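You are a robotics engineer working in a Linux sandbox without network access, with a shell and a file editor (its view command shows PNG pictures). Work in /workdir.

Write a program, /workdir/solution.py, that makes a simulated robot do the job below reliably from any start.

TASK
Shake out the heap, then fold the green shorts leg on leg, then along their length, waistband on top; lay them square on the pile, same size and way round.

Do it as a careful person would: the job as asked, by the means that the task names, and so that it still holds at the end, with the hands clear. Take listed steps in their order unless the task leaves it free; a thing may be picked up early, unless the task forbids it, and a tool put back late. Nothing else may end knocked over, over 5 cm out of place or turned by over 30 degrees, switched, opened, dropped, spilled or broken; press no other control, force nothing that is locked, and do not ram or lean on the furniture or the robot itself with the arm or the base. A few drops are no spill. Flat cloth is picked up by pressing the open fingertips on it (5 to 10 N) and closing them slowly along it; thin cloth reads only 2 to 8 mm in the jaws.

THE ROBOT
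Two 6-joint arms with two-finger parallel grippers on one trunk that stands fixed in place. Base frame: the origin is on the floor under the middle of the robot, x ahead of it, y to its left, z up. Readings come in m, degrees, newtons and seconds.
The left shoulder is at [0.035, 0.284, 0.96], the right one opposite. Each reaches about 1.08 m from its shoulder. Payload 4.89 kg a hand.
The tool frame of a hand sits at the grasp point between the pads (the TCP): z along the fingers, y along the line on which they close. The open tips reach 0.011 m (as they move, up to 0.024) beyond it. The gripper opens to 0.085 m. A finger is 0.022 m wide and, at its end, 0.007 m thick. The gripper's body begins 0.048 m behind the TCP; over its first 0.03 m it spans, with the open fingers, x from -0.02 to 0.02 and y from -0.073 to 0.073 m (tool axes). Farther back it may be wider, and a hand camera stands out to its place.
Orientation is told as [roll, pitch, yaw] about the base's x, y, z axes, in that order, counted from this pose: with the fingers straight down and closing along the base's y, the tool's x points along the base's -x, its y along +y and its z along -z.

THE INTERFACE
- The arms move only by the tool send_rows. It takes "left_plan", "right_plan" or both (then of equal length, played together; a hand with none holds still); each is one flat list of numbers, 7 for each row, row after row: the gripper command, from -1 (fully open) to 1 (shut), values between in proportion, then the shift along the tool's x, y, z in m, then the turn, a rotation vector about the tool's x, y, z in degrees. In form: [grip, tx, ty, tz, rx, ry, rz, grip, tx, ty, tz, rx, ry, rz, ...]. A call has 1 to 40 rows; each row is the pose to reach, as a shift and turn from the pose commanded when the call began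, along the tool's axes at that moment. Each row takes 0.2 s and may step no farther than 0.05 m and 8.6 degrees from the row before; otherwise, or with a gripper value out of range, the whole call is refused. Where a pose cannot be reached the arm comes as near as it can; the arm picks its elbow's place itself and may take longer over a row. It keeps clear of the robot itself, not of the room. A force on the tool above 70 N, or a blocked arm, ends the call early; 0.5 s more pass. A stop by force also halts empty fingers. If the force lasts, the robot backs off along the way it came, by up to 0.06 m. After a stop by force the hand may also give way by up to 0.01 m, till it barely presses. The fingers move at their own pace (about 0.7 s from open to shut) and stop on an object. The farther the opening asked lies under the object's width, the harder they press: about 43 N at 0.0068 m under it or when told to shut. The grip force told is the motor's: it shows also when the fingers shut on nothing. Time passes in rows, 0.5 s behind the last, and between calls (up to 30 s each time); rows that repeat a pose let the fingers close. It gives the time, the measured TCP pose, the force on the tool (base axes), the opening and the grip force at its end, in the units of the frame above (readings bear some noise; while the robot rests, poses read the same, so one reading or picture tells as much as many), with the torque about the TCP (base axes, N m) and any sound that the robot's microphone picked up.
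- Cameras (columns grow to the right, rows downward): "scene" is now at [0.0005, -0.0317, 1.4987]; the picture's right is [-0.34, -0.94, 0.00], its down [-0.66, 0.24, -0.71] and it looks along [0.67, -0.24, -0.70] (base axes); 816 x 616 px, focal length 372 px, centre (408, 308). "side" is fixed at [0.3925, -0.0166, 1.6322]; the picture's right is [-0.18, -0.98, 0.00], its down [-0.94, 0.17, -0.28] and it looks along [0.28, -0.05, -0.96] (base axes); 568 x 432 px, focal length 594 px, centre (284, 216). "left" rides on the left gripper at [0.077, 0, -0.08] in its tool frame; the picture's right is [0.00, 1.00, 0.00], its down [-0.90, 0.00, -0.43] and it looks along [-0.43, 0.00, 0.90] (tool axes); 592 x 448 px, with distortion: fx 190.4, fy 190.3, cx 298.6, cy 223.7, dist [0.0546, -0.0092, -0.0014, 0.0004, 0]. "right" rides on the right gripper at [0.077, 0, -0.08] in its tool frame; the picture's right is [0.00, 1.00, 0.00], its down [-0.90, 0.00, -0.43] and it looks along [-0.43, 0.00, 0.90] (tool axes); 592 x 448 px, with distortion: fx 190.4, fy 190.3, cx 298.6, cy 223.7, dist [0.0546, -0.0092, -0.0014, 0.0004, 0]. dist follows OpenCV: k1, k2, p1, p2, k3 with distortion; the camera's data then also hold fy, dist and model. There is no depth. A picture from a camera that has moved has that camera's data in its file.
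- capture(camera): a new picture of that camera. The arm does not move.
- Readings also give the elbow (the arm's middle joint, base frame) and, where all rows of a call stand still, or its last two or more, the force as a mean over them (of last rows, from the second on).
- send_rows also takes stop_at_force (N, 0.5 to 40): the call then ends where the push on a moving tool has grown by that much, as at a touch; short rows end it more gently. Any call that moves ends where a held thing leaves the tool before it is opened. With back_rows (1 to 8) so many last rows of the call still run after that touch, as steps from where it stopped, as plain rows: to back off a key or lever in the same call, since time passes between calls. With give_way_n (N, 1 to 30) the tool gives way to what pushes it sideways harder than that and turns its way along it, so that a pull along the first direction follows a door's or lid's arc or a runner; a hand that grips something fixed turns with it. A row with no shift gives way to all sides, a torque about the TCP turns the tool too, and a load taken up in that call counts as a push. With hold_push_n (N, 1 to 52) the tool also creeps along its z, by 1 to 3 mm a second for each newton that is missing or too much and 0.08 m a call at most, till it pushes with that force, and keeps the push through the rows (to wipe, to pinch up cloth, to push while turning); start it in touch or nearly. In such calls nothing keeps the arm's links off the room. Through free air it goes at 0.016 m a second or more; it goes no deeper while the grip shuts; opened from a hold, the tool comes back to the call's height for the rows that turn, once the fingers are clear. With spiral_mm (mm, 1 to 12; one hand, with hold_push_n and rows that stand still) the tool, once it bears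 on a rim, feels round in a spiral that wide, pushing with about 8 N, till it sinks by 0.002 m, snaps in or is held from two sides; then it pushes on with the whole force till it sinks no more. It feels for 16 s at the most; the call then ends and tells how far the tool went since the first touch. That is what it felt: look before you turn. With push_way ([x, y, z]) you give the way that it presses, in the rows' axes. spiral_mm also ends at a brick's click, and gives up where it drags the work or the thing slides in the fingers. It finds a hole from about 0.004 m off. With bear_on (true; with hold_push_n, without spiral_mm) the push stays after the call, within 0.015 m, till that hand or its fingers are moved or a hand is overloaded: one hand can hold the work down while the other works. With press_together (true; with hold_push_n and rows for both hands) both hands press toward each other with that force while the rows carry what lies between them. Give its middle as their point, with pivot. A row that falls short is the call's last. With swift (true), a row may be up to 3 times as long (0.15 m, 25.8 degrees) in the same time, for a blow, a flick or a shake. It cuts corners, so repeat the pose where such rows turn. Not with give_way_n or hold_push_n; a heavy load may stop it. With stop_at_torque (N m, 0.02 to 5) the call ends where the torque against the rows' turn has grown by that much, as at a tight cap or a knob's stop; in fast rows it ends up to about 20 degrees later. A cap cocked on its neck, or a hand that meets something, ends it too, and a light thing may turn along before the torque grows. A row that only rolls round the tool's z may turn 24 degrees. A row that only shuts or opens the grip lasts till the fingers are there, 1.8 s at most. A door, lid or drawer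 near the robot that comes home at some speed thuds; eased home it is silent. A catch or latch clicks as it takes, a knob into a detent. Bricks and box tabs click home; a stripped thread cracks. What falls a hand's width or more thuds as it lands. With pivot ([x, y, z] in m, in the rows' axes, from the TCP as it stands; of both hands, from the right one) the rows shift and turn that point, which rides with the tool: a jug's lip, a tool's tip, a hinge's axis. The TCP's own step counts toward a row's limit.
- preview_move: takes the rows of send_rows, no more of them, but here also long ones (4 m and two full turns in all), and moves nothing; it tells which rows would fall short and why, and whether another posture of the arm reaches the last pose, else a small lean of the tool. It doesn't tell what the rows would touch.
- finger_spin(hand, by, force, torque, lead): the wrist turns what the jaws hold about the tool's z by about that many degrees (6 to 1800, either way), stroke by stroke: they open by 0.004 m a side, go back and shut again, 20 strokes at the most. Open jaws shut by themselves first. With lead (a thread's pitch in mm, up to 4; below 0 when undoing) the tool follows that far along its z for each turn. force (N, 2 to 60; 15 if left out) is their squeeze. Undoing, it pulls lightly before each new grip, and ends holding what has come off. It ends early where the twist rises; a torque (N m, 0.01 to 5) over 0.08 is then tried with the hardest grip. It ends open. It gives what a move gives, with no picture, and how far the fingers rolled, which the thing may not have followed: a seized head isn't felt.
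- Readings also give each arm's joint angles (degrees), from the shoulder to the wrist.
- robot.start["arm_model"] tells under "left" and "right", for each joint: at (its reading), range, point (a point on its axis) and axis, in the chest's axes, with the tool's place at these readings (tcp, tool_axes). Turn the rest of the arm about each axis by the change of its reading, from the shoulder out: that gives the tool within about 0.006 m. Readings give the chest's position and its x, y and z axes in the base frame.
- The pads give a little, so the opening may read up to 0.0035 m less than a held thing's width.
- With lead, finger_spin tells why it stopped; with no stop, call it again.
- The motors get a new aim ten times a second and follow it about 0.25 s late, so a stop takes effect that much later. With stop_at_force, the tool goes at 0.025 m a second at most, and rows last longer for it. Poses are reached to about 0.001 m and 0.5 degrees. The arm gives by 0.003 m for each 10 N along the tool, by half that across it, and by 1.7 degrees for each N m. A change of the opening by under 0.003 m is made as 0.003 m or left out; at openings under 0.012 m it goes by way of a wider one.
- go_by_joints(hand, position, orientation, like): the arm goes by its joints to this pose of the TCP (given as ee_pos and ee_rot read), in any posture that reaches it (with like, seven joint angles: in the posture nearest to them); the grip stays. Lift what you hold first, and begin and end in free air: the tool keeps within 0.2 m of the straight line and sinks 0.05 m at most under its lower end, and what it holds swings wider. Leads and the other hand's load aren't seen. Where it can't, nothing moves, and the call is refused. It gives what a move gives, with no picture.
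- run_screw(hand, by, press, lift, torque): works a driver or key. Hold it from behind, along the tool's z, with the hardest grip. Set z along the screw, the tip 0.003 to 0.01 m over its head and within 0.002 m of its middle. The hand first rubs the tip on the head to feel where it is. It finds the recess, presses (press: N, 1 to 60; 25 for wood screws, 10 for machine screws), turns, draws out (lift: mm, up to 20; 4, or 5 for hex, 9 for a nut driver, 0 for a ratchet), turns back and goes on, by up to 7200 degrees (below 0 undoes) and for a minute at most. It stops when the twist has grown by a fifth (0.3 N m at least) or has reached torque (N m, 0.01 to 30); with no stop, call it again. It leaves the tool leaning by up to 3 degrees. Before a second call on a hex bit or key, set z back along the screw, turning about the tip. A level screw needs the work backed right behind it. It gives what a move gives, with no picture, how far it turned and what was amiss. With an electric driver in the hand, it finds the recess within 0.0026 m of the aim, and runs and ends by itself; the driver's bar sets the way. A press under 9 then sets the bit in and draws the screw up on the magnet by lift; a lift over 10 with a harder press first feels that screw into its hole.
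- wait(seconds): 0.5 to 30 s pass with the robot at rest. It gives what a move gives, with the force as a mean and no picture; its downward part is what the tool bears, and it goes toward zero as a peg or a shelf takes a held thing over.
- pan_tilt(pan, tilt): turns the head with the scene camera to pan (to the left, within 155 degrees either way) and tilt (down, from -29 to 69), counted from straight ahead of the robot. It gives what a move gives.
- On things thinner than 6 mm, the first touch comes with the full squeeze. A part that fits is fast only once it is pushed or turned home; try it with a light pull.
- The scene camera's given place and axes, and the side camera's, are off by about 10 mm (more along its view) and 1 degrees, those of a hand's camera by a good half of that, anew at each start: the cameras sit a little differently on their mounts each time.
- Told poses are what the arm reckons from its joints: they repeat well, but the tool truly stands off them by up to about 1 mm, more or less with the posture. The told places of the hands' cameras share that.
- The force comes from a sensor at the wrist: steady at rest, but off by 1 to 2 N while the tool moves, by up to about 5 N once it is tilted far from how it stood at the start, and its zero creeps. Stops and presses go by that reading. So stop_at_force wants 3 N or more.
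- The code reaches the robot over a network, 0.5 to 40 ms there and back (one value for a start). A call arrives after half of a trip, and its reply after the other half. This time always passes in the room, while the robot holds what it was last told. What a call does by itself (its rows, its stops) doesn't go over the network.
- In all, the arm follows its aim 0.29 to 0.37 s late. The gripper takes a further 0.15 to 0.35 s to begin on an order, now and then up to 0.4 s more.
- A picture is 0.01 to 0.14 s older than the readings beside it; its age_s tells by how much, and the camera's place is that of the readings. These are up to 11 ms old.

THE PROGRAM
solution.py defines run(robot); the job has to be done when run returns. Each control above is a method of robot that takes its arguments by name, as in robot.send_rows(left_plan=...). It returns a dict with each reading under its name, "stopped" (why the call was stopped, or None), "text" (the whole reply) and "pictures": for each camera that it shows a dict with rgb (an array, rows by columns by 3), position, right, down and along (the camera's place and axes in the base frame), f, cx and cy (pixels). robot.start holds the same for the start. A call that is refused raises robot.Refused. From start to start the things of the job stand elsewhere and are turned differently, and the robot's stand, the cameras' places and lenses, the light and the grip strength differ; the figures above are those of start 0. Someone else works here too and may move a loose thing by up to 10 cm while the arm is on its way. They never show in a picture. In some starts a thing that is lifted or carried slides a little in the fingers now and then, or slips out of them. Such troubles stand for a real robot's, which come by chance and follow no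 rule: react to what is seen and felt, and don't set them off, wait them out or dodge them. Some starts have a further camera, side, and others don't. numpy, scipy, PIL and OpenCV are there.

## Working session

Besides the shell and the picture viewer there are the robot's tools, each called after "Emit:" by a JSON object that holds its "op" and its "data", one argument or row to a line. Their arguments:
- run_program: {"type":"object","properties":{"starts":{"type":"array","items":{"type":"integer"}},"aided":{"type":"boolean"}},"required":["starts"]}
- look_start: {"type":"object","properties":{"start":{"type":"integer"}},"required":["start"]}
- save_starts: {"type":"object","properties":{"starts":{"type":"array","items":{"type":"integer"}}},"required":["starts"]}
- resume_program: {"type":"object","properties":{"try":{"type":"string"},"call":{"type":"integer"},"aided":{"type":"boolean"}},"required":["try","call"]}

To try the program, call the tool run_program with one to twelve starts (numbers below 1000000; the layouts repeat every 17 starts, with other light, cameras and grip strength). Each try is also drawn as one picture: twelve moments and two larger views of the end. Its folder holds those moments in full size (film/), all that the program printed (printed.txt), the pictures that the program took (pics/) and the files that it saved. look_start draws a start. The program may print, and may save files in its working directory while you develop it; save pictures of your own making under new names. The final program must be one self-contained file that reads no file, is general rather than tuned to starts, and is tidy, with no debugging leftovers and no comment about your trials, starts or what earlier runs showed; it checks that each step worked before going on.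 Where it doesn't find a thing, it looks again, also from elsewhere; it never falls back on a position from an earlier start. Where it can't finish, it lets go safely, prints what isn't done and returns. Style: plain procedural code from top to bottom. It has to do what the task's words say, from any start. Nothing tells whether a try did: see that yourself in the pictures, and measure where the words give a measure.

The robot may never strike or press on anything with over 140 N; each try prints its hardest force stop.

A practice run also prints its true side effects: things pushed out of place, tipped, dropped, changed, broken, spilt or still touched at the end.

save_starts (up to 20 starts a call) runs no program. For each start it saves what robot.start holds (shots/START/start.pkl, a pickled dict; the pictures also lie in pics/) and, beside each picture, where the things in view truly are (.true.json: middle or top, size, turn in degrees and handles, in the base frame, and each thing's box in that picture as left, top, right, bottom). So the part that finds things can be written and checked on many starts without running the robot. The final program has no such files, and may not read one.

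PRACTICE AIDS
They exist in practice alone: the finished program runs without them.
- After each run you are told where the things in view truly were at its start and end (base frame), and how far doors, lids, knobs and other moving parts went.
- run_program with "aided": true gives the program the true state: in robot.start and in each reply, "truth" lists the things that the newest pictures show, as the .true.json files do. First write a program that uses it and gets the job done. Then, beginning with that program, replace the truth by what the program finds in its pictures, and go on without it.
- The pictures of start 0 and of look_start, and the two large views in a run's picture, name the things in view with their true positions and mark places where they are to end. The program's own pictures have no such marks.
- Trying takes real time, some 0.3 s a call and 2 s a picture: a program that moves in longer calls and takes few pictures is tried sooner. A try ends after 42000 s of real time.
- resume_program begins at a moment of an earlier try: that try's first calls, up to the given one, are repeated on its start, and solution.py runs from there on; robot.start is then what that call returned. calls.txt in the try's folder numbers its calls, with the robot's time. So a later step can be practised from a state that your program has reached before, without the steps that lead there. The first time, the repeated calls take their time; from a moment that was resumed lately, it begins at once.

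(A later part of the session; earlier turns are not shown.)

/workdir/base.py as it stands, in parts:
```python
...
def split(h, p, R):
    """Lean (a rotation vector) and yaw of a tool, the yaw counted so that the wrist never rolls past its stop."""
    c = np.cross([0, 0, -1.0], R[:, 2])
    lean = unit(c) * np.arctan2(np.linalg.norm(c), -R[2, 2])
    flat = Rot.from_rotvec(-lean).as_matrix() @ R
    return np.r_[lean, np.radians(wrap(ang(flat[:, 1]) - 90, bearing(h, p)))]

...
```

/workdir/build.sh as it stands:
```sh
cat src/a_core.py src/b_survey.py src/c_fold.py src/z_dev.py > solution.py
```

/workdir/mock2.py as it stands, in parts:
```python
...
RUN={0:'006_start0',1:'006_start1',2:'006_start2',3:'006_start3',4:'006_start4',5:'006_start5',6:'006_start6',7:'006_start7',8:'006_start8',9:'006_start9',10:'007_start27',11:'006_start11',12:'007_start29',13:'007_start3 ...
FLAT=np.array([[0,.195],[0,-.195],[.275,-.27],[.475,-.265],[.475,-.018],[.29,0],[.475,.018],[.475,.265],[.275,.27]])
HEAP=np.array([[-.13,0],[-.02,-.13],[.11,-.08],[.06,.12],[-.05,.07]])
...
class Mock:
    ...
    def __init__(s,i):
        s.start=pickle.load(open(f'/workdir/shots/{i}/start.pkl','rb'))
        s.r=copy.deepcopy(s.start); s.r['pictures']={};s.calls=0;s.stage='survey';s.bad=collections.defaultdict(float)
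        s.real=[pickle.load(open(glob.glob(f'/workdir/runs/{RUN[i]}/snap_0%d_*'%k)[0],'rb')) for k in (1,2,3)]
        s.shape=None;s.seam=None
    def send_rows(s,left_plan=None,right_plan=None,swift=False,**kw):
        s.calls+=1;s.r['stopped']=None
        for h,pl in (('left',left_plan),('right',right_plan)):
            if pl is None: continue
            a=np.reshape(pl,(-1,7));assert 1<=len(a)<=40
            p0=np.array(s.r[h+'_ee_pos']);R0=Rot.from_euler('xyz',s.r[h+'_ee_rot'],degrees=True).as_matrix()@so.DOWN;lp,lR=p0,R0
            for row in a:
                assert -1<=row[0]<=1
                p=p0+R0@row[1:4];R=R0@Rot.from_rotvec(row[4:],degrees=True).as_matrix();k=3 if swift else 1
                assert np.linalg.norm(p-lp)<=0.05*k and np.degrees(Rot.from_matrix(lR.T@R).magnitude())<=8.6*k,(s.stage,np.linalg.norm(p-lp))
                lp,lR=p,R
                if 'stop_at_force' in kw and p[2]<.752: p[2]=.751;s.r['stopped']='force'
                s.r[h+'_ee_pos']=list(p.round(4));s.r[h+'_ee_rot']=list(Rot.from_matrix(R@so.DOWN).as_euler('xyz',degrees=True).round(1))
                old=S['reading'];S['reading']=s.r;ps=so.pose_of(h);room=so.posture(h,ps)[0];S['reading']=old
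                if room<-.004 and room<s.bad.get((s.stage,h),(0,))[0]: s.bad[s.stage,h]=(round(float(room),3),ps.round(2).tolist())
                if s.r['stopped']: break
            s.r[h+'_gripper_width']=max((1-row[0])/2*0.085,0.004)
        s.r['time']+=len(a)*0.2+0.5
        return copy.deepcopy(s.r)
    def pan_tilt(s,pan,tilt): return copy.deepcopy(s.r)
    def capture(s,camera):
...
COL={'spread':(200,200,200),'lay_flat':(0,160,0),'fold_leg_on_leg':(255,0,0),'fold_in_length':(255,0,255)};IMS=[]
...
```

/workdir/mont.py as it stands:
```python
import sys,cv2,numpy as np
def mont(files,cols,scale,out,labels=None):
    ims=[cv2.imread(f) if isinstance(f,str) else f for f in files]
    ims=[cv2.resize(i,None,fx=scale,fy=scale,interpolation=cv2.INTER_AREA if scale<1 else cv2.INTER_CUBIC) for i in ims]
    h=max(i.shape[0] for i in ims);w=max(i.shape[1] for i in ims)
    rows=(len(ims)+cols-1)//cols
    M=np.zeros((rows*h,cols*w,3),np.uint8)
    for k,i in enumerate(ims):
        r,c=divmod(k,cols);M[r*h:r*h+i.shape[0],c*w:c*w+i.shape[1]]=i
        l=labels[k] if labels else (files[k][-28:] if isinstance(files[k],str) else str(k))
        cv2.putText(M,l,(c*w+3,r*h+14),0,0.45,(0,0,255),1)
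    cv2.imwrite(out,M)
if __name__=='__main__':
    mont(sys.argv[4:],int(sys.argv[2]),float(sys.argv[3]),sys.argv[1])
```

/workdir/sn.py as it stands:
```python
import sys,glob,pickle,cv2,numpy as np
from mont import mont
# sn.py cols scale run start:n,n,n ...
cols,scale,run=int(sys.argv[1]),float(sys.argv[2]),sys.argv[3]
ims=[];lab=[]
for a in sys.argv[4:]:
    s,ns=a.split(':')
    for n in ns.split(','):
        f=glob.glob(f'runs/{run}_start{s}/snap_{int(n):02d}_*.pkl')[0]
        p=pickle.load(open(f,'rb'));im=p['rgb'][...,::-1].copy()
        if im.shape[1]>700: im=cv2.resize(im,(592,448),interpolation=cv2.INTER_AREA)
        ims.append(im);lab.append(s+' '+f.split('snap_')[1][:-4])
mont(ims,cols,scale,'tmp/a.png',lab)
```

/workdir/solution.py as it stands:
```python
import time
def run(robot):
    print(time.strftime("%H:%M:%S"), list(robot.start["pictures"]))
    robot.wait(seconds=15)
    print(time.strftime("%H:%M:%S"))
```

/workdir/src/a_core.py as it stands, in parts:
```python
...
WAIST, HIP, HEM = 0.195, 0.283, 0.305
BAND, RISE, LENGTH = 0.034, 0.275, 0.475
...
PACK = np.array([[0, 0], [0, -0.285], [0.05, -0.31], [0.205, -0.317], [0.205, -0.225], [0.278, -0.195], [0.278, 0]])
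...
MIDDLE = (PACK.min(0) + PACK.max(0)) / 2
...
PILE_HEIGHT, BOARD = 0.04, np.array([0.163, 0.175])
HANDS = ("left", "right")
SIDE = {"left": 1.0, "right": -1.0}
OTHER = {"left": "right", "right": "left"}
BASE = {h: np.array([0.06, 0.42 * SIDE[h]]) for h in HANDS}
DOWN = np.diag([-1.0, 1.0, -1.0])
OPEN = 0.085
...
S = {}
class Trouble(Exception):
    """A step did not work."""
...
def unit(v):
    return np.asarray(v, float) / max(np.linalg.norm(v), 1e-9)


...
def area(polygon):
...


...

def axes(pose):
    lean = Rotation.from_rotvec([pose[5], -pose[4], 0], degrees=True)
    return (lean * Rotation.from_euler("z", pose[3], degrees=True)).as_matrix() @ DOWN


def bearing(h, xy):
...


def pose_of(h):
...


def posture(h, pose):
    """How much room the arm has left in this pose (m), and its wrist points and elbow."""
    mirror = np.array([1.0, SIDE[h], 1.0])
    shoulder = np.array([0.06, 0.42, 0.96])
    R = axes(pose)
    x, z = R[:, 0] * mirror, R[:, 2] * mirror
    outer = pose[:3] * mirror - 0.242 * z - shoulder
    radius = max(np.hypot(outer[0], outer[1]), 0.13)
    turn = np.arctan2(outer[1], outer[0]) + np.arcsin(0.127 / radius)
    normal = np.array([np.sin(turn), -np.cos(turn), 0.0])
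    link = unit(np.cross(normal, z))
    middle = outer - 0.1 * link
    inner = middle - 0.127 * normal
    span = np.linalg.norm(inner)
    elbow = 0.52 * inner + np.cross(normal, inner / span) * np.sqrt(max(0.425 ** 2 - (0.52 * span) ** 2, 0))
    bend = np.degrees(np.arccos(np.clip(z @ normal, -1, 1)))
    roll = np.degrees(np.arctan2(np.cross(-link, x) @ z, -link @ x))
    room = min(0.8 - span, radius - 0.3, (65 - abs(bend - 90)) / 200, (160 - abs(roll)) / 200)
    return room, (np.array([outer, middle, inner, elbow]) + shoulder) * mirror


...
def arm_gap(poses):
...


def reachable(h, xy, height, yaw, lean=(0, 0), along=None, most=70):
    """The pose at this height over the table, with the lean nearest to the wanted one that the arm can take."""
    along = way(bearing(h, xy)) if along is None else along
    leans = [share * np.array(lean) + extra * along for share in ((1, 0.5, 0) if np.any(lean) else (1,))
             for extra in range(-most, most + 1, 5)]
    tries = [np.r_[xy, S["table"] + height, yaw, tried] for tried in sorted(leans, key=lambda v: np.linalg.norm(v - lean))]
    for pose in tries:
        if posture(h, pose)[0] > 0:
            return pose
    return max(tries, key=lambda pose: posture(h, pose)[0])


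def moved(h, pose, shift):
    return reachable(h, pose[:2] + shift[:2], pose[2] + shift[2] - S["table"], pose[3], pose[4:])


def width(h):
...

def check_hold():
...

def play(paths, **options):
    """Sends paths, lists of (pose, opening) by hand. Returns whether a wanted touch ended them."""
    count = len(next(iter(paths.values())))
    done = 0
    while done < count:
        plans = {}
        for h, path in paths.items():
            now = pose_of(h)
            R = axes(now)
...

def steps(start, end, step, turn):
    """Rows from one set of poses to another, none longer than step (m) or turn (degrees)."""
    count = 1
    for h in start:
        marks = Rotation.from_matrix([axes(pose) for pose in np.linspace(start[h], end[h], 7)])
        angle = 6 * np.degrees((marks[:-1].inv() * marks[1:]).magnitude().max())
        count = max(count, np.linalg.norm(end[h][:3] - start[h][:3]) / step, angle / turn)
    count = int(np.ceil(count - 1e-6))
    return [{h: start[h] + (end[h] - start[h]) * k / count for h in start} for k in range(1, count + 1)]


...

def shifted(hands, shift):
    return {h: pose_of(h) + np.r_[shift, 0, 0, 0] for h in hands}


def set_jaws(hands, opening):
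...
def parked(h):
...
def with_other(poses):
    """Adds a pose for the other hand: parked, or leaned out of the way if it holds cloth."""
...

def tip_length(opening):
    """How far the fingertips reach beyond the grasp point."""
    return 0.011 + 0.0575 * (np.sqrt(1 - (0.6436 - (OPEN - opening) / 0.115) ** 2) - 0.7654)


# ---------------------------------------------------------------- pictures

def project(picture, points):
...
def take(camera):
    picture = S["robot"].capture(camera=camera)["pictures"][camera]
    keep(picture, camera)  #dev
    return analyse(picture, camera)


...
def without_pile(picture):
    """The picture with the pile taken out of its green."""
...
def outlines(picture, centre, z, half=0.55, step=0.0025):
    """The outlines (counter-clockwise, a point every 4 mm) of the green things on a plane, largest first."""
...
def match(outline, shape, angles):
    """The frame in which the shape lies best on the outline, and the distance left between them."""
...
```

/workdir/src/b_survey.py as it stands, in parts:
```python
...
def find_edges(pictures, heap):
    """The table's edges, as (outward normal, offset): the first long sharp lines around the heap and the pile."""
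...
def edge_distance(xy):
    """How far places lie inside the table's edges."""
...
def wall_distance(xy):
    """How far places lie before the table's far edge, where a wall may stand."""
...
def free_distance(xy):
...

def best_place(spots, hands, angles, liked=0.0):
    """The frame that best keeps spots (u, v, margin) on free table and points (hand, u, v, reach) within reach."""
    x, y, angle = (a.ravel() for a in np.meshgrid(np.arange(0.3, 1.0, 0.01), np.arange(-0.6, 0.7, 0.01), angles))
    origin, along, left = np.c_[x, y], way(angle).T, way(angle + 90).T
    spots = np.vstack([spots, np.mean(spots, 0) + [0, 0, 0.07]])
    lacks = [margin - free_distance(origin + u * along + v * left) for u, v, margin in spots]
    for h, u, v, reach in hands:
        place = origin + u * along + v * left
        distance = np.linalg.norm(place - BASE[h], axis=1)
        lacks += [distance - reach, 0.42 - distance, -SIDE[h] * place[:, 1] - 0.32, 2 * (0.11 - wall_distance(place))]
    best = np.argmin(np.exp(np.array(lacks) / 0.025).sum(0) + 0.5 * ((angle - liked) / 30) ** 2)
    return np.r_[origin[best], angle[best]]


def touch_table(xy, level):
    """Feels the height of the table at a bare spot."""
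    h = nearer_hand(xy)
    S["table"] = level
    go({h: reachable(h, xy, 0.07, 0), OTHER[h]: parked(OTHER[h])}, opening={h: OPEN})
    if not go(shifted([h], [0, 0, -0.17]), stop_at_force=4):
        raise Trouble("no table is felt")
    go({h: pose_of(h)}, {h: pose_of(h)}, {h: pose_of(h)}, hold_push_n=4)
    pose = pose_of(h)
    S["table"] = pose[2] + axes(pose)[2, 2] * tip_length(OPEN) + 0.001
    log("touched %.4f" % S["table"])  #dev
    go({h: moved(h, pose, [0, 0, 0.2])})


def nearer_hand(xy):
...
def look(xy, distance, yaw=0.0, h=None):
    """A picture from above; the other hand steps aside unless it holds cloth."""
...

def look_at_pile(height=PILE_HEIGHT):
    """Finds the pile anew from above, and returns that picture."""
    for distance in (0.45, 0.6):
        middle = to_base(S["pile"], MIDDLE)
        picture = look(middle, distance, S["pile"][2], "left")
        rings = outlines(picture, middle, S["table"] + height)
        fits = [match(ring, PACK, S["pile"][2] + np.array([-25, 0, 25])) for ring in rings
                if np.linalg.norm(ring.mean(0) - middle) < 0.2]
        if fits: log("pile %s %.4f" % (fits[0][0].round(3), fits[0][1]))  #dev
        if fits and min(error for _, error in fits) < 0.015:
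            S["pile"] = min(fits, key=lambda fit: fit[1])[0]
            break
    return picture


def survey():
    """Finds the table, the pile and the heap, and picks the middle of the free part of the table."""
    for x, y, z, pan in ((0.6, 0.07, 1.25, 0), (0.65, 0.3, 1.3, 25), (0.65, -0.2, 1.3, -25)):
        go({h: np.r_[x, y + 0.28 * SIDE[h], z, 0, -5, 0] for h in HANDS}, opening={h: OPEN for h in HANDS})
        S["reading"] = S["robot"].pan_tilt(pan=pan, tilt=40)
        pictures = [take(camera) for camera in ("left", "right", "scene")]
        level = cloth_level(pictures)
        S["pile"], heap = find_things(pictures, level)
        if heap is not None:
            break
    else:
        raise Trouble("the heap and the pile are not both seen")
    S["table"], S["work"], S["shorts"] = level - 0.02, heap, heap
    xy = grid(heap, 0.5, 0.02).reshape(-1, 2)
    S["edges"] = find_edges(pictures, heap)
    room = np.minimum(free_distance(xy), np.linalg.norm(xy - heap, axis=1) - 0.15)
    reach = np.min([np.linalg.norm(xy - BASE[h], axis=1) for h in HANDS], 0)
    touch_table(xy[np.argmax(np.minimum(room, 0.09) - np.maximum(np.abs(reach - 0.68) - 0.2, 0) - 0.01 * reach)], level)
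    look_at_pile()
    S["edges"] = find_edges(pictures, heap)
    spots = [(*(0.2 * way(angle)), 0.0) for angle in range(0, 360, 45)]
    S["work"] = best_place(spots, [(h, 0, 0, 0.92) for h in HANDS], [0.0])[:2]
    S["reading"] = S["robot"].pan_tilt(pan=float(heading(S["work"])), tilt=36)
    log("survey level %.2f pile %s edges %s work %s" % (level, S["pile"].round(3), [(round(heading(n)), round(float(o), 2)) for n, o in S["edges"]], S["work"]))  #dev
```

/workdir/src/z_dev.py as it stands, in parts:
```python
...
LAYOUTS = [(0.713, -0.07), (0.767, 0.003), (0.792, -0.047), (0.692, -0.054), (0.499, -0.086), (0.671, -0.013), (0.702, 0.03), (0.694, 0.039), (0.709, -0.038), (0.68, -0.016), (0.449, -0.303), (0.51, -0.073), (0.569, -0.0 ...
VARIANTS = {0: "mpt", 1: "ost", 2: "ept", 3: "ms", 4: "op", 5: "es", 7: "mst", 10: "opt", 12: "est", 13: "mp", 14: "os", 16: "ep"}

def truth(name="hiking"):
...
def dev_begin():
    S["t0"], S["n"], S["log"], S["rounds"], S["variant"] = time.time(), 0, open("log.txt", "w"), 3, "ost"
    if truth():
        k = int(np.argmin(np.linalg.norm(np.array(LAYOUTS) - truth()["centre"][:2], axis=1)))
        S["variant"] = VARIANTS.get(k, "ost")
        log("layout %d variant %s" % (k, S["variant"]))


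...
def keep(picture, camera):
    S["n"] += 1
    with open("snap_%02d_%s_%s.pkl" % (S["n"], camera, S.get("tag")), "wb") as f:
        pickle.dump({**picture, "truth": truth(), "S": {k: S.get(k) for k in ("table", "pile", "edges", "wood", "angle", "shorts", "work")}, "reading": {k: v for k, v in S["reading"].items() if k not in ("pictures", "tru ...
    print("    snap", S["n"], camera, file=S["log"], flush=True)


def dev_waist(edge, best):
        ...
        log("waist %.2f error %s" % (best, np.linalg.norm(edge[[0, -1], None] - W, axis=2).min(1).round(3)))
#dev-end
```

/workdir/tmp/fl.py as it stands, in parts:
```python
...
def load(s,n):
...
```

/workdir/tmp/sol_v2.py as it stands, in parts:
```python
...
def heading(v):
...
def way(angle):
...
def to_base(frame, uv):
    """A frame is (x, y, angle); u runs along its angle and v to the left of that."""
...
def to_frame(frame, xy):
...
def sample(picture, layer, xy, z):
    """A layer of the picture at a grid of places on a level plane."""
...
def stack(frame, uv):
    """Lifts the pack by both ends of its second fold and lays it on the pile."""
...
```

```bash
cd /workdir; python - <<'E'
import pickle,glob,json,numpy as np
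for i in range(17):
    for f in glob.glob(f'shots/{i}/pics/*scene*.true.json')[:1]:
        t=json.load(open(f))
        if i==0: print(json.dumps(t)[:1500])
E
grep -h survey runs/010_*/log.txt | cut -c1-200; cat runs/010_start1/printed.txt | head -30
```

```text
{"time_s": 0.0, "things": [{"name": "green hiking shorts", "centre": [0.713, -0.07, 0.773], "corners": [[0.584, -0.078, 0.743], [0.693, -0.203, 0.748], [0.824, -0.15, 0.75], [0.772, 0.046, 0.742]], "top_z": 0.86, "own_corners": [[0.668, -0.052, 0.741], [0.653, -0.168, 0.741], [0.758, -0.201, 0.745], [0.809, -0.059, 0.743]], "lies_open": 0.19, "neck": [0.721, -0.149, 0.741], "box": [288, 297, 384, 368]}]}
[survey level 0.75 pile [0.479 0.724 1.902] edges [(1, 1.17), (-179, -0.4), (-89, 0.28)] work [0.71 0.05]] real 80 t 20.8 | l [0.683, 0.59, 1.109, 1.5, -0.2, -0.005] f [-0.4, -0.4, -0.3] w 0.0853 | r 
[survey level 0.76 pile [  0.572   0.715 -14.441] edges [(0, 1.21), (180, -0.47), (-90, 0.17)] work [0.74 0.08]] real 86 t 19.1 | l [0.742, 0.518, 1.112, -14.1, 0.291, -0.073] f [0.0, -0.8, -0.8] w 0.
[survey level 0.77 pile [0.249 0.381 9.935] edges [(0, 0.98), (180, -0.18), (-90, 0.49)] work [ 0.59 -0.19]] real 107 t 25.6 | l [0.457, 0.263, 1.112, 9.3, 0.214, -0.066] f [0.3, -0.5, 0.1] w 0.0851 |
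[survey level 0.74 pile [  0.921   0.546 -28.817] edges [(135, -0.2), (-135, -0.13), (-45, 0.97)] work [ 0.69 -0.07]] real 81 t 20.5 | l [0.929, 0.311, 1.11, -29.393, 14.974, 0.824] f [-0.1, 0.2, 0.3]
[survey level 0.75 pile [ 0.376  0.919 -8.575] edges [(0, 1.02), (180, -0.25), (-90, 0.03)] work [0.56 0.24]] real 75 t 19.2 | l [0.539, 0.745, 1.111, -8.6, 0.168, -0.228] f [-0.2, 0.4, -0.4] w 0.0852
[survey level 0.75 pile [0.627 0.665 7.757] edges [(0, 1.31), (180, -0.55), (-90, 0.17)] work [0.79 0.07]] real 75 t 19.2 | l [0.84, 0.514, 1.111, 7.1, -0.099, -0.012] f [0.2, 0.0, 0.2] w 0.0851 | r [
[survey level 0.77 pile [ 0.635  0.714 -8.199] edges [(0, 1.36), (180, -0.57), (-90, 0.18)] work [0.81 0.06]] real 78 t 19.5 | l [0.813, 0.528, 1.11, -7.6, 0.086, -0.112] f [-0.4, -0.6, 0.2] w 0.0853 
[survey level 0.77 pile [ 0.63   0.527 -7.409] edges [(0, 1.27), (180, -0.51), (-90, 0.32)] work [ 0.77 -0.07]] real 86 t 20.0 | l [0.808, 0.345, 1.11, -7.3, 0.112, 0.086] f [0.1, 0.0, -0.1] w 0.0852 
[survey level 0.77 pile [ 0.497  0.53  11.136] edges [(0, 1.22), (180, -0.46), (-90, 0.31)] work [ 0.76 -0.03]] real 91 t 22.5 | l [0.72, 0.424, 1.111, 11.2, -0.079, -0.118] f [0.1, 0.0, 0.6] w 0.0850
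[survey level 0.77 pile [  0.412   0.7   -15.702] edges [(0, 1.04), (180, -0.26), (-90, 0.32)] work [0.69 0.01]] real 87 t 20.8 | l [0.56, 0.495, 1.111, -15.6, 0.123, 0.069] f [-0.7, -0.9, -0.5] w 0.0
[survey level 0.75 pile [0.498 0.68  1.946] edges [(0, 1.23), (180, -0.46), (-90, 0.23)] work [0.75 0.06]] real 76 t 18.6 | l [0.702, 0.536, 1.112, 2.1, -0.004, 0.1] f [0.2, 0.4, 0.1] w 0.0852 | r [0.
[survey level 0.74 pile [ 0.491  0.572 17.153] edges [(0, 1.2), (180, -0.45), (-90, 0.21)] work [0.77 0.04]] real 74 t 18.6 | l [0.729, 0.483, 1.111, 17.0, 0.125, -0.066] f [-0.6, 0.2, 0.1] w 0.0851 |
```

```bash
cd /workdir; python sn.py 3 0.8 010 1:3,4,12,13,14,15,16,28,29; ls runs/010_start1 | head -50
```

```text
calls.txt
film
film.png
log.txt
pics
printed.txt
snap_01_left_layout.pkl
snap_02_right_layout.pkl
snap_03_scene_layout.pkl
snap_04_left_touched.pkl
snap_05_right_survey.pkl
snap_06_scene_shaken.pkl
snap_07_right_hang.pkl
snap_08_scene_shaken.pkl
snap_09_left_hang.pkl
snap_10_scene_shaken.pkl
snap_11_scene_spread.pkl
snap_12_left_released.pkl
snap_13_scene_shaken.pkl
snap_14_left_released.pkl
snap_15_left_see.pkl
snap_16_left_released.pkl
snap_17_scene_see.pkl
snap_18_scene_shaken.pkl
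snap_19_scene_hung.pkl
snap_20_left_released.pkl
snap_21_scene_see.pkl
snap_22_left_see.pkl
snap_23_left_pushed.pkl
snap_24_scene_stretched.pkl
snap_25_left_stretched.pkl
snap_26_scene_pack.pkl
snap_27_left_pack.pkl
snap_28_left_released.pkl
snap_29_scene_pile.pkl
snap_30_left_pushed.pkl
solution.py
```

View /workdir/tmp/a.png

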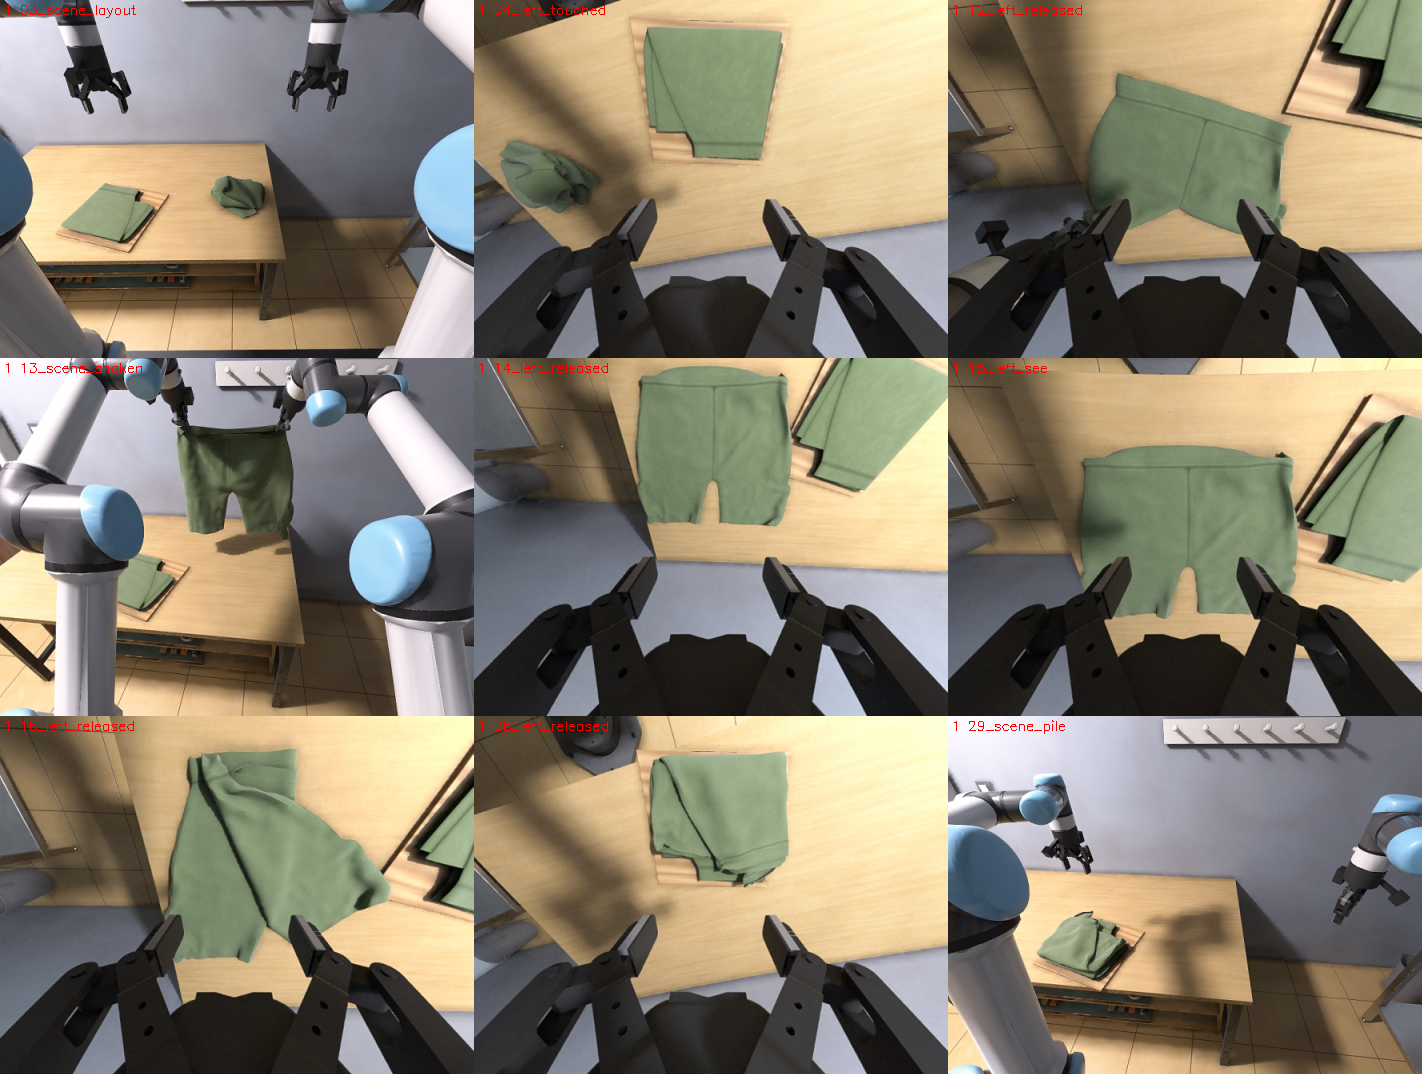

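```bash
cd /workdir; python - <<'E'
import pickle,glob,cv2,numpy as np
import importlib.util
spec=importlib.util.spec_from_file_location('so','tmp/sol_v2.py');so=importlib.util.module_from_spec(spec);spec.loader.exec_module(so)
from mont import mont
ims=[];lab=[]
for s,n in ((0,13),(1,15),(3,25),(4,22),(12,13),(13,18),(16,18)):
    p=pickle.load(open(glob.glob(f'runs/010_start{s}/snap_{n:02d}_*')[0],'rb'))
    t=p['truth'];W=np.array(t['own_corners'])[2:,:2];c=W.mean(0);a=so.heading(W[0]-W[1])
    if so.way(a+90)[0]<0:a+=180
    u,v=np.meshgrid(np.arange(-.25,.25,.0008),np.arange(-.05,.13,.0008))
    xy=so.to_base(np.r_[c,a],np.stack([u,v],-1))
    im=so.sample(p,'rgb',xy,0.746)[...,::-1].copy()
    for w in W:
        q=so.to_frame(np.r_[c,a],w);cv2.circle(im,(int((q[0]+.25)/.0008),int((q[1]+.05)/.0008)),3,(0,0,255),-1)
    ims.append(im);lab.append(str(s))
mont(ims,2,1,'tmp/a.png',lab)
p=pickle.load(open('shots/0/start.pkl','rb'))
for j in p['arm_model']['left']['joints'] if 'joints' in p['arm_model']['left'] else [p['arm_model']['left']]: print(j)
E
grep -n "" runs/010_start5/calls.txt | sed -n 55,75p | cut -c1-250
```

```text
{'at': [10.28, 18.33, 0.0, 82.19, 100.49, 90.02, 10.29], 'range': [[-170.0, 170.0], [-95.0, 112.0], [0.0, 0.0], [2.0, 164.0], [-66.0, 273.0], [-170.0, 170.0], [-175.0, 175.0]], 'point': [[0.06, 0.42, 0.0], [0.0354, 0.2842, 0.0], [0.0354, 0.2842, 0.0], [0.1903, 0.3892, 0.4034], [0.5695, 0.3204, 0.3318], [0.5468, 0.1955, 0.3318], [0.6452, 0.1777, 0.2318]], 'axis': [[0.0, 0.0, -1.0], [0.1785, 0.9839, 0.0], [0.0, 0.0, 0.0], [0.1785, 0.9839, 0.0], [-0.1785, -0.9839, 0.0], [0.9839, -0.1785, -0.0006], [0.0006, -0.0004, 1.0]], 'slides': [False, False, False, False, False, False, False], 'tcp': [0.6451, 0.1777, 0.0897], 'tool_axes': [[-1.0, -0.0002, 0.0006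], [-0.0002, 1.0, 0.0004], [-0.0006, 0.0004, -1.0]]}
55:55 110.0 s capture
56:56 111.7 s send_rows
57:57 113.2 s send_rows
58:58 117.4 s send_rows
59:59 118.7 s send_rows
60:60 126.2 s send_rows
61:61 131.3 s send_rows
62:62 132.2 s send_rows
63:63 133.0 s send_rows
64:64 133.9 s send_rows
65:65 136.5 s send_rows
66:66 136.5 s capture
67:67 139.0 s send_rows
68:68 141.3 s send_rows
69:69 143.0 s send_rows
70:70 147.0 s send_rows
71:71 147.0 s capture
72:72 148.7 s send_rows
73:73 148.7 s capture
74:74 151.0 s send_rows
75:75 151.0 s capture
```

View /workdir/tmp/a.png

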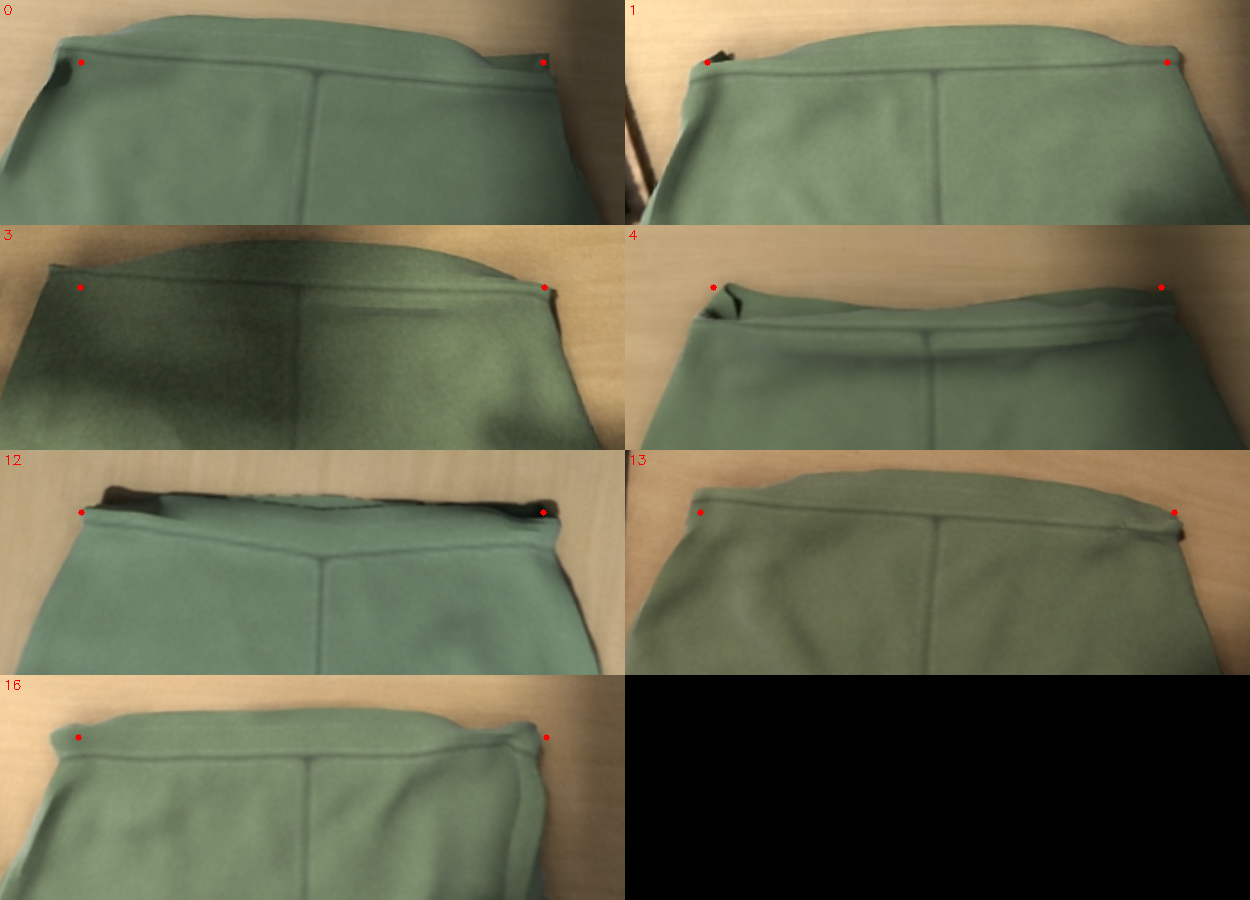

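```bash
cd /workdir; python - <<'E'
import re,glob
for s in (0,1,13,16):
    L=open(f'runs/010_start{s}/log.txt').read().split('\n')
    print('==',s,[l for l in L if l.startswith('[touched')][0][:18])
    t0=None
    for i,l in enumerate(L):
        m=re.match(r'\[(at|pinched|see flat|see half|see pack)(.*?)\] real (\d+) t ([\d.]+) \| l (\[.*?\]) f (\[.*?\]) w ([\d.]+) \| r (\[.*?\]) f (\[.*?\]) w ([\d.]+)',l)
        if m:
            if m[1].startswith('see'): print('  ',m[1],re.search(r'top ([\d.]+)',L[i+1])[1]);continue
            a,fa,b,fb=map(eval,(m[5],m[6],m[8],m[9]))
            print('  ',m[1],m[4],*['z %.3f lean %.0f f %.1f w %s'%(p[2],(p[4]**2+p[5]**2)**.5,f[2],w) for p,f,w in((a,fa,m[7]),(b,fb,m[10])) if p[2]<.8],sep=' | ')
E
```

```text
== 0 [touched 0.7406] r
   | at | 30.1 | z 0.768 lean 0 f 0.9 w 0.0504
   | pinched | 37.3 | z 0.766 lean 1 f 7.1 w 0.0068
   | at | 52.3 | z 0.768 lean 0 f 1.4 w 0.0504
   | pinched | 55.8 | z 0.768 lean 0 f 8.6 w 0.0072
   | at | 80.5 | z 0.767 lean 0 f 0.7 w 0.0452 | z 0.767 lean 0 f 0.9 w 0.0452
   | pinched | 84.5 | z 0.767 lean 0 f 7.2 w 0.0088 | z 0.767 lean 0 f 7.3 w 0.0100
   see flat 0.775
   | at | 111.9 | z 0.766 lean 0 f 1.6 w 0.0504
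   | pinched | 115.5 | z 0.767 lean 0 f 5.8 w 0.0048
   see half 0.785
   | at | 132.9 | z 0.773 lean 22 f 4.4 w 0.0504 | z 0.772 lean 22 f 1.2 w 0.0504
   | pinched | 140.2 | z 0.772 lean 22 f 7.2 w 0.0040 | z 0.769 lean 22 f 8.0 w 0.0068
   see pack 0.792
   | at | 170.3 | z 0.769 lean 4 f 1.0 w 0.0000
   | at | 181.5 | z 0.776 lean 5 f 1.3 w 0.0552 | z 0.776 lean 5 f 0.9 w 0.0552
   | pinched | 185.9 | z 0.773 lean 5 f 8.0 w 0.0072 | z 0.767 lean 5 f 7.4 w 0.0020
   | at | 209.3 | z 0.769 lean 4 f 1.0 w 0.0000
== 1 [touched 0.7408] r
   | at | 28.6 | z 0.769 lean 0 f 4.1 w 0.0505
   | pinched | 31.3 | z 0.773 lean 0 f 7.9 w 0.0056
   | at | 47.1 | z 0.768 lean 0 f 0.9 w 0.0502
   | pinched | 51.4 | z 0.769 lean 0 f 7.8 w 0.0083
   | at | 70.7 | z 0.768 lean 0 f 1.4 w 0.0502
   | pinched | 74.8 | z 0.768 lean 0 f 6.9 w 0.0083
   | at | 100.2 | z 0.766 lean 0 f 0.0 w 0.0452 | z 0.767 lean 0 f 0.2 w 0.0452
   | pinched | 107.8 | z 0.768 lean 1 f 6.4 w 0.0083 | z 0.767 lean 0 f 6.9 w 0.0096
   see flat 0.771
   | at | 133.8 | z 0.767 lean 0 f 2.3 w 0.0502
   | pinched | 136.8 | z 0.769 lean 0 f 7.9 w 0.0073
   see half 0.775
   | at | 150.3 | z 0.772 lean 22 f -0.3 w 0.0502 | z 0.772 lean 22 f 0.5 w 0.0502
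   | pinched | 157.6 | z 0.774 lean 22 f 8.0 w 0.0040 | z 0.769 lean 22 f 7.7 w 0.0063
   see pack 0.785
   | at | 191.5 | z 0.769 lean 4 f 0.1 w 0.0000
   | at | 202.0 | z 0.771 lean 15 f 0.7 w 0.0601 | z 0.770 lean 15 f 0.3 w 0.0604
   | pinched | 205.9 | z 0.776 lean 16 f 11.1 w 0.0116 | z 0.769 lean 16 f 8.0 w 0.0040
   | at | 232.0 | z 0.769 lean 4 f 1.0 w 0.0000
== 13 [touched 0.7409] r
   | at | 28.9 | z 0.768 lean 0 f 1.6 w 0.0504
   | pinched | 32.0 | z 0.768 lean 0 f 8.7 w 0.0081
   | at | 47.4 | z 0.769 lean 0 f 1.6 w 0.0501
   | pinched | 55.1 | z 0.769 lean 0 f 6.2 w 0.0060
   | at | 71.6 | z 0.769 lean 0 f 1.8 w 0.0501
   | pinched | 79.3 | z 0.769 lean 0 f 7.2 w 0.0072
   | at | 99.7 | z 0.768 lean 0 f 0.1 w 0.0504
   | pinched | 107.2 | z 0.766 lean 0 f 6.3 w 0.0051
   | at | 132.6 | z 0.767 lean 0 f 1.0 w 0.0453 | z 0.767 lean 0 f 0.4 w 0.0453
   | pinched | 139.9 | z 0.768 lean 0 f 8.1 w 0.0069 | z 0.767 lean 0 f 7.8 w 0.0084
   see flat 0.779
   | at | 169.9 | z 0.767 lean 0 f 2.9 w 0.0501
   | pinched | 173.4 | z 0.770 lean 0 f 6.4 w 0.0081
   see half 0.779
   | at | 187.3 | z 0.773 lean 22 f 1.0 w 0.0501 | z 0.772 lean 22 f 0.2 w 0.0495
   | pinched | 194.4 | z 0.774 lean 22 f 7.6 w 0.0060 | z 0.769 lean 22 f 7.8 w 0.0087
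   see pack 0.79
   | at | 227.2 | z 0.770 lean 4 f 0.1 w 0.0000
   | at | 239.0 | z 0.775 lean 0 f 0.2 w 0.0552 | z 0.775 lean 0 f 0.4 w 0.0555
   | pinched | 247.9 | z 0.770 lean 1 f 7.8 w 0.0051 | z 0.767 lean 0 f 6.8 w 0.0060
   | at | 270.5 | z 0.766 lean 30 f 0.2 w 0.0000
== 16 [touched 0.7411] r
   | at | 26.1 | z 0.768 lean 0 f 1.5 w 0.0504
   | pinched | 29.9 | z 0.767 lean 0 f 7.1 w 0.0057
   | at | 43.9 | z 0.768 lean 0 f 1.3 w 0.0504
   | pinched | 51.4 | z 0.767 lean 1 f 7.0 w 0.0067
   | at | 70.7 | z 0.769 lean 0 f 1.5 w 0.0504
   | pinched | 74.4 | z 0.768 lean 0 f 6.3 w 0.0076
   | at | 93.6 | z 0.768 lean 0 f 0.9 w 0.0500
   | pinched | 101.3 | z 0.767 lean 0 f 7.2 w 0.0036
   | at | 124.5 | z 0.767 lean 0 f 0.6 w 0.0447 | z 0.767 lean 0 f 1.1 w 0.0451
   | pinched | 128.4 | z 0.767 lean 1 f 8.6 w 0.0076 | z 0.767 lean 0 f 8.2 w 0.0053
   see flat 0.774
   | at | 153.5 | z 0.767 lean 0 f 0.9 w 0.0504
   | pinched | 160.6 | z 0.768 lean 0 f 7.0 w 0.0067
   see half 0.778
   | at | 175.0 | z 0.770 lean 22 f 1.5 w 0.0552 | z 0.771 lean 23 f 1.3 w 0.0556
   | pinched | 182.7 | z 0.772 lean 23 f 8.0 w 0.0063 | z 0.768 lean 23 f 8.6 w 0.0097
   see pack 0.807
   | at | 215.7 | z 0.769 lean 4 f 0.7 w 0.0000
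   | at | 227.7 | z 0.777 lean 7 f 2.7 w 0.0556 | z 0.777 lean 6 f 1.2 w 0.0552
   | pinched | 232.8 | z 0.777 lean 6 f 8.1 w 0.0067 | z 0.768 lean 7 f 6.9 w 0.0044
   | at | 258.0 | z 0.769 lean 4 f 0.3 w 0.0000
   | at | 270.1 | z 0.769 lean 4 f 0.6 w 0.0000
   | at | 280.8 | z 0.770 lean 4 f 0.5 w 0.0000
```

```bash
cd /workdir; cp src/a_core.py tmp/a_core_v2.py; cp src/b_survey.py tmp/b_survey_v2.py; python - <<'E'
import re
s=open('src/a_core.py').read()

s=s.replace('''def axes(pose):
    lean = Rotation.from_rotvec([pose[5], -pose[4], 0], degrees=True)
    return (lean * Rotation.from_euler("z", pose[3], degrees=True)).as_matrix() @ DOWN
''','''def axes(pose):
    lean, yaw = (cv2.Rodrigues(np.radians(turn))[0] for turn in ([pose[5], -pose[4], 0.0], [0.0, 0.0, pose[3]]))
    return lean @ yaw @ DOWN
''')

s=s.replace('''    room = min(0.8 - span, radius - 0.3, (65 - abs(bend - 90)) / 200, (160 - abs(roll)) / 200)
''','''    camera = pose[2] + R[2] @ [0.08, 0, -0.085] - S["table"]
    room = min(0.8 - span, radius - 0.3, (65 - abs(bend - 90)) / 200, (160 - abs(roll)) / 200, camera - 0.04)
''')

a=s.index('def reachable(');b=s.index('def moved(')
s=s[:a]+'''def reachable(h, xy, height, yaw, lean=(0, 0), along=None, most=60):
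    """The pose at this height over the table, with the lean nearest to the wanted one that the arm can take.

    Where no lean will do, it is the nearest place that the arm can reach.
    """
    along = way(bearing(h, xy)) if along is None else along
    leans = [share * np.array(lean) + extra * along for share in ((1, 0.5, 0) if np.any(lean) else (1,))
             for extra in range(-most, most + 1, 5)]
    leans = sorted([v for v in leans if np.linalg.norm(v) < most + 1], key=lambda v: np.linalg.norm(v - lean))
    tries = []
    for tried in leans:
        pose = np.r_[xy, S["table"] + height, yaw, tried]
        tries.append((posture(h, pose)[0], pose))
        if tries[-1][0] > 0:
            return pose
    pose = max(tries, key=lambda tried: tried[0])[1]
    inward = np.r_[unit(BASE[h] - xy) * np.sign(np.linalg.norm(BASE[h] - xy) - 0.6), 0, 0, 0, 0]
    return next((pose + k * inward for k in np.arange(0.005, 0.3, 0.005) if posture(h, pose + k * inward)[0] > 0), pose)


def tip_length(opening):
    """How far the fingertips reach beyond the grasp point."""
    return 0.011 + 0.0575 * (np.sqrt(1 - (0.6436 - (OPEN - opening) / 0.115) ** 2) - 0.7654)


def tips(pose, opening=0.0):
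    return pose[:3] + axes(pose)[:, 2] * tip_length(opening)


def on_tips(h, xy, height, yaw, opening=0.0, lean=(0, 0), along=None, most=60):
    """The pose that has the middle between the fingertips over xy and the lower fingertip at this height."""
    pose = reachable(h, xy, height + 0.025, yaw, lean, along, most)
    R = axes(pose)
    pose[2] = S["table"] + height + 0.011 * abs(R[2, 0]) + (opening / 2 + 0.007) * abs(R[2, 1])
    pose[:3] -= R[:, 2] * tip_length(opening)
    return pose


'''+s[b:]
a=s.rindex('def tip_length(');b=s.index('# ---------------------------------------------------------------- pictures')
s=s[:a]+s[b:]

a=s.index('def play(');b=s.index('def steps(')
s=s[:a]+'''def play(paths, again=6, **options):
    """Sends paths, lists of (pose, opening) by hand. Returns whether a wanted touch ended them."""
    plans = {}
    for h, path in paths.items():
        now = pose_of(h)
        R = axes(now)
        rows = [[1 - 2 * opening / OPEN, *(R.T @ (pose[:3] - now[:3])),
                 *Rotation.from_matrix(R.T @ axes(pose)).as_rotvec(degrees=True)] for pose, opening in path[:40]]
        plans[h + "_plan"] = np.ravel(rows).tolist()
        S["opening"][h] = path[-1][1]
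    try:
        S["reading"] = S["robot"].send_rows(**plans, **options)
    except S["robot"].Refused as why:
        raise Trouble("a move was refused: %s" % why)
    stop = S["reading"]["stopped"]
    if stop: log("stop " + stop)  #dev
    check_hold()
    if stop and "left the tool" not in stop:
        if "stop_at_force" in options:
            return True
        raise Trouble(stop)
    marks = [dict(zip(paths, (pose for pose, _ in row))) for row in zip(*paths.values())]
    miss = [max(np.linalg.norm(pose_of(h)[:3] - mark[h][:3]) for h in paths) for mark in marks[:40]]
    if miss[-1] > 0.03: log("short %d %s" % (np.argmin(miss), S["reading"]["text"][:400].replace("\\n", " ")))  #dev
    rest = marks[np.argmin(miss) + 1:] if stop or (miss[-1] > 0.03 and not options) else marks[40:]
    if not rest:
        return False
    if not again:
        raise Trouble("the arms do not get there")
    rest = steps({h: pose_of(h) for h in paths}, rest[0], 0.045, 8) + rest[1:]
    return play({h: [(mark[h], S["opening"][h]) for mark in rest] for h in paths}, again - 1, **options)


'''+s[b:]

a=s.index('def go(');b=s.index('def shifted(')
s=s[:a]+'''def route(stations, step):
    """The rows through stations, poses by hand; None if the arms would meet on the way."""
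    now = {h: pose_of(h) for h in HANDS}
    least_gap = min(arm_gap(now) - 0.005, 0.0)
    rows = []
    for station in stations:
        end = {h: np.array(station.get(h, now[h]), float) for h in HANDS}
        for h in HANDS:
            end[h][3] = wrap(end[h][3], bearing(h, end[h]))
        rows += steps(now, end, step, 8.2)
        now = end
    if min(arm_gap(row) for row in rows) < least_gap: log("gaps %s %s" % (np.round([arm_gap(row) for row in rows], 2), min(rows, key=arm_gap)))  #dev
    return rows if min(arm_gap(row) for row in rows) >= least_gap else None


def go(*stations, step=0.048, opening=None, **options):
    """Moves through stations; where the arms would meet on the way to the first, one hand goes ahead."""
    for lead in [[]] + [[{h: pose}] for h, pose in stations[0].items() if len(S["holding"]) < 2]:
        rows = route(lead + list(stations), step)
        if rows:
            break
    else:
        raise Trouble("the arms would meet")
    moving = [h for h in HANDS if any(h in station for station in stations)]
    opening = {**S["opening"], **(opening or {})}
    return play({h: [(row[h], opening[h]) for row in rows] for h in moving}, **options)


'''+s[b:]

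s=s.replace('''    picture = S["robot"].capture(camera=camera)["pictures"][camera]
''','''    picture = S["robot"].capture(camera=camera)["pictures"][camera]
    if camera == "left":
        picture["position"] = picture["position"] + axes(pose_of(camera))[:, :2] @ S["camera shift"]
''')
open('src/a_core.py','w').write(s)

s=open('src/b_survey.py').read()
a=s.index('def best_place(');b=s.index('def touch_table(')
s=s[:a]+'''def best_place(spots, hands, angles, liked=0.0):
    """The frame that best keeps spots (u, v, margin) on free table and points (hand, u, v, reach) within reach.

    Returns it with a measure of how badly it does so.
    """
    x, y, angle = (a.ravel() for a in np.meshgrid(np.arange(0.3, 1.1, 0.01), np.arange(-0.6, 0.7, 0.01), angles))
    origin, along, left = np.c_[x, y], way(angle).T, way(angle + 90).T
    spots = np.vstack([spots, np.mean(spots, 0) + [0, 0, 0.07]])
    lacks = [margin - free_distance(origin + u * along + v * left) for u, v, margin in spots]
    for h, u, v, reach in hands:
        place = origin + u * along + v * left
        distance = np.linalg.norm(place - BASE[h], axis=1)
        lacks += [2 * (distance - reach), 0.38 - distance, 2 * (0.1 - wall_distance(place))]
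    cost = np.exp(np.array(lacks) / 0.025).sum(0) + 0.5 * ((angle - liked) / 30) ** 2
    return np.r_[origin[cost.argmin()], angle[cost.argmin()]], cost.min()


'''+s[b:]
a=s.index('def look_at_pile(');b=s.index('def survey(')
s=s[:a]+'''def look_at_pile(yaw=None):
    """Finds the pile anew from above, and returns that picture."""
    for distance in (0.45, 0.6):
        middle = to_base(S["pile"], MIDDLE)
        picture = look(middle, distance, S["pile"][2] if yaw is None else yaw, "left")
        rings = outlines(picture, middle, S["table"] + PILE_HEIGHT)
        fits = [match(ring, PACK, S["pile"][2] + np.array([-25, 0, 25])) for ring in rings
                if np.linalg.norm(ring.mean(0) - middle) < 0.2]
        if fits: log("pile %s %.4f" % (fits[0][0].round(3), fits[0][1]))  #dev
        if fits and min(error for _, error in fits) < 0.015:
            S["pile"] = min(fits, key=lambda fit: fit[1])[0]
            break
    return picture


def true_left_camera():
    """Sees the pile from two sides, which tells how the left hand's camera sits on its mount."""
    terms, middles = [], []
    for turn in (75, -75):
        look_at_pile(bearing("left", to_base(S["pile"], MIDDLE)) + turn)
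        R = axes(pose_of("left"))
        terms.append(np.c_[np.eye(2), np.outer(R[:2, 2] / R[2, 2], R[2, :2]) - R[:2, :2]])
        middles.append(to_base(S["pile"], MIDDLE))
    middle, shift = np.linalg.solve(np.vstack(terms), np.concatenate(middles)).reshape(2, 2)
    log("camera shift %s" % shift.round(4))  #dev
    if np.linalg.norm(shift) < 0.025:
        S["camera shift"] = shift
        S["pile"][:2] += middle - middles[1]


'''+s[b:]
s=s.replace('''    look_at_pile()
    S["edges"] = find_edges(pictures, heap)
    spots = [(*(0.2 * way(angle)), 0.0) for angle in range(0, 360, 45)]
    S["work"] = best_place(spots, [(h, 0, 0, 0.92) for h in HANDS], [0.0])[:2]
    S["reading"] = S["robot"].pan_tilt(pan=float(heading(S["work"])), tilt=36)
''','''    true_left_camera()
    S["edges"] = find_edges(pictures, heap)
''').replace('"""Finds the table, the pile and the heap, and picks the middle of the free part of the table."""','"""Finds the table, the pile and the heap."""')
s+='''

# ---------------------------------------------------------------- the pile

def push_spot(frame, shift):
    """Where a push by this shift meets the board's edge, and the angle that faces this edge."""
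    push = unit(to_frame(frame, frame[:2] + shift))
    axis = np.argmax(np.abs(push) / BOARD)
    return to_base(frame, MIDDLE - push * (BOARD[axis] + 0.002) / abs(push[axis])), frame[2] + heading(np.eye(2)[axis] * push)


def push_pile(shift):
    """Pushes the board at its edge with shut fingers, on a line through its middle."""
    touch, facing = push_spot(S["pile"], shift)
    h = nearer_hand(touch + shift / 2 + [0, 0.1])
    start, end = (on_tips(h, xy, 0.003, facing, 0, 4 * way(facing), way(facing + 90), 35)
                  for xy in (touch - 0.03 * unit(shift), touch + shift))
    go(with_other({h: moved(h, start, [0, 0, 0.14])}), opening={h: 0})
    go({h: start + [0, 0, 0.02, 0, 0, 0]}, {h: start})
    go({h: end}, step=0.02)
    log("pushed %s" % shift.round(3))  #dev
    back = end - np.r_[0.03 * way(facing), 0, 0, 0, 0]
    go({h: back}, {h: moved(h, back, [0, 0, 0.15])})
    S["pile"] = S["pile"] + np.r_[shift, 0]


def slide_pile(offset, within):
    """Slides the pile till it stands by this offset from its own place."""
    for _ in range(4):
        push = to_frame(S["pile"], S["pile"][:2] + offset - S["offset"])
        if np.linalg.norm(push) < within:
            return
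        push = np.clip(push, -0.47 * np.abs(push).max(), 0.47 * np.abs(push).max()) * (np.abs(push) < np.abs(push).max()) \\
            + push * (np.abs(push) == np.abs(push).max())
        look_at_pile()
        before = to_base(S["pile"], MIDDLE)
        push_pile(to_base(S["pile"], push) - S["pile"][:2])
        look_at_pile()
        S["offset"] = S["offset"] + to_base(S["pile"], MIDDLE) - before
    raise Trouble("the pile does not slide")


def make_room():
    """Picks the frame in which the shorts are to lie flat, and slides the pile aside if it is in their way."""
    spots = [(u, side * v, margin) for u, v, margin in ((0, 0.2, 0.02), (-RISE, 0.28, -0.01), (-0.44, 0.28, -0.03)) for side in (1, -1)]
    hands = [("left", 0, 0.17, 0.99), ("right", 0, -0.17, 1.03), ("left", 0, -0.19, 1.06),
             ("right", -0.44, 0.27, 1.0), ("right", -0.46, -0.28, 1.0)]
    home, places = S["pile"], []
    for distance in (0, 0.05, 0.1, 0.15, 0.2):
        offset = distance * way(home[2] + 90)
        S["pile"] = home + np.r_[offset, 0]
        frame, cost = best_place(spots, hands, np.arange(-30, 31, 5))
        if not distance or np.linalg.norm(to_base(S["pile"], [MIDDLE[0], 0.06]) - BASE["left"]) < 0.98:
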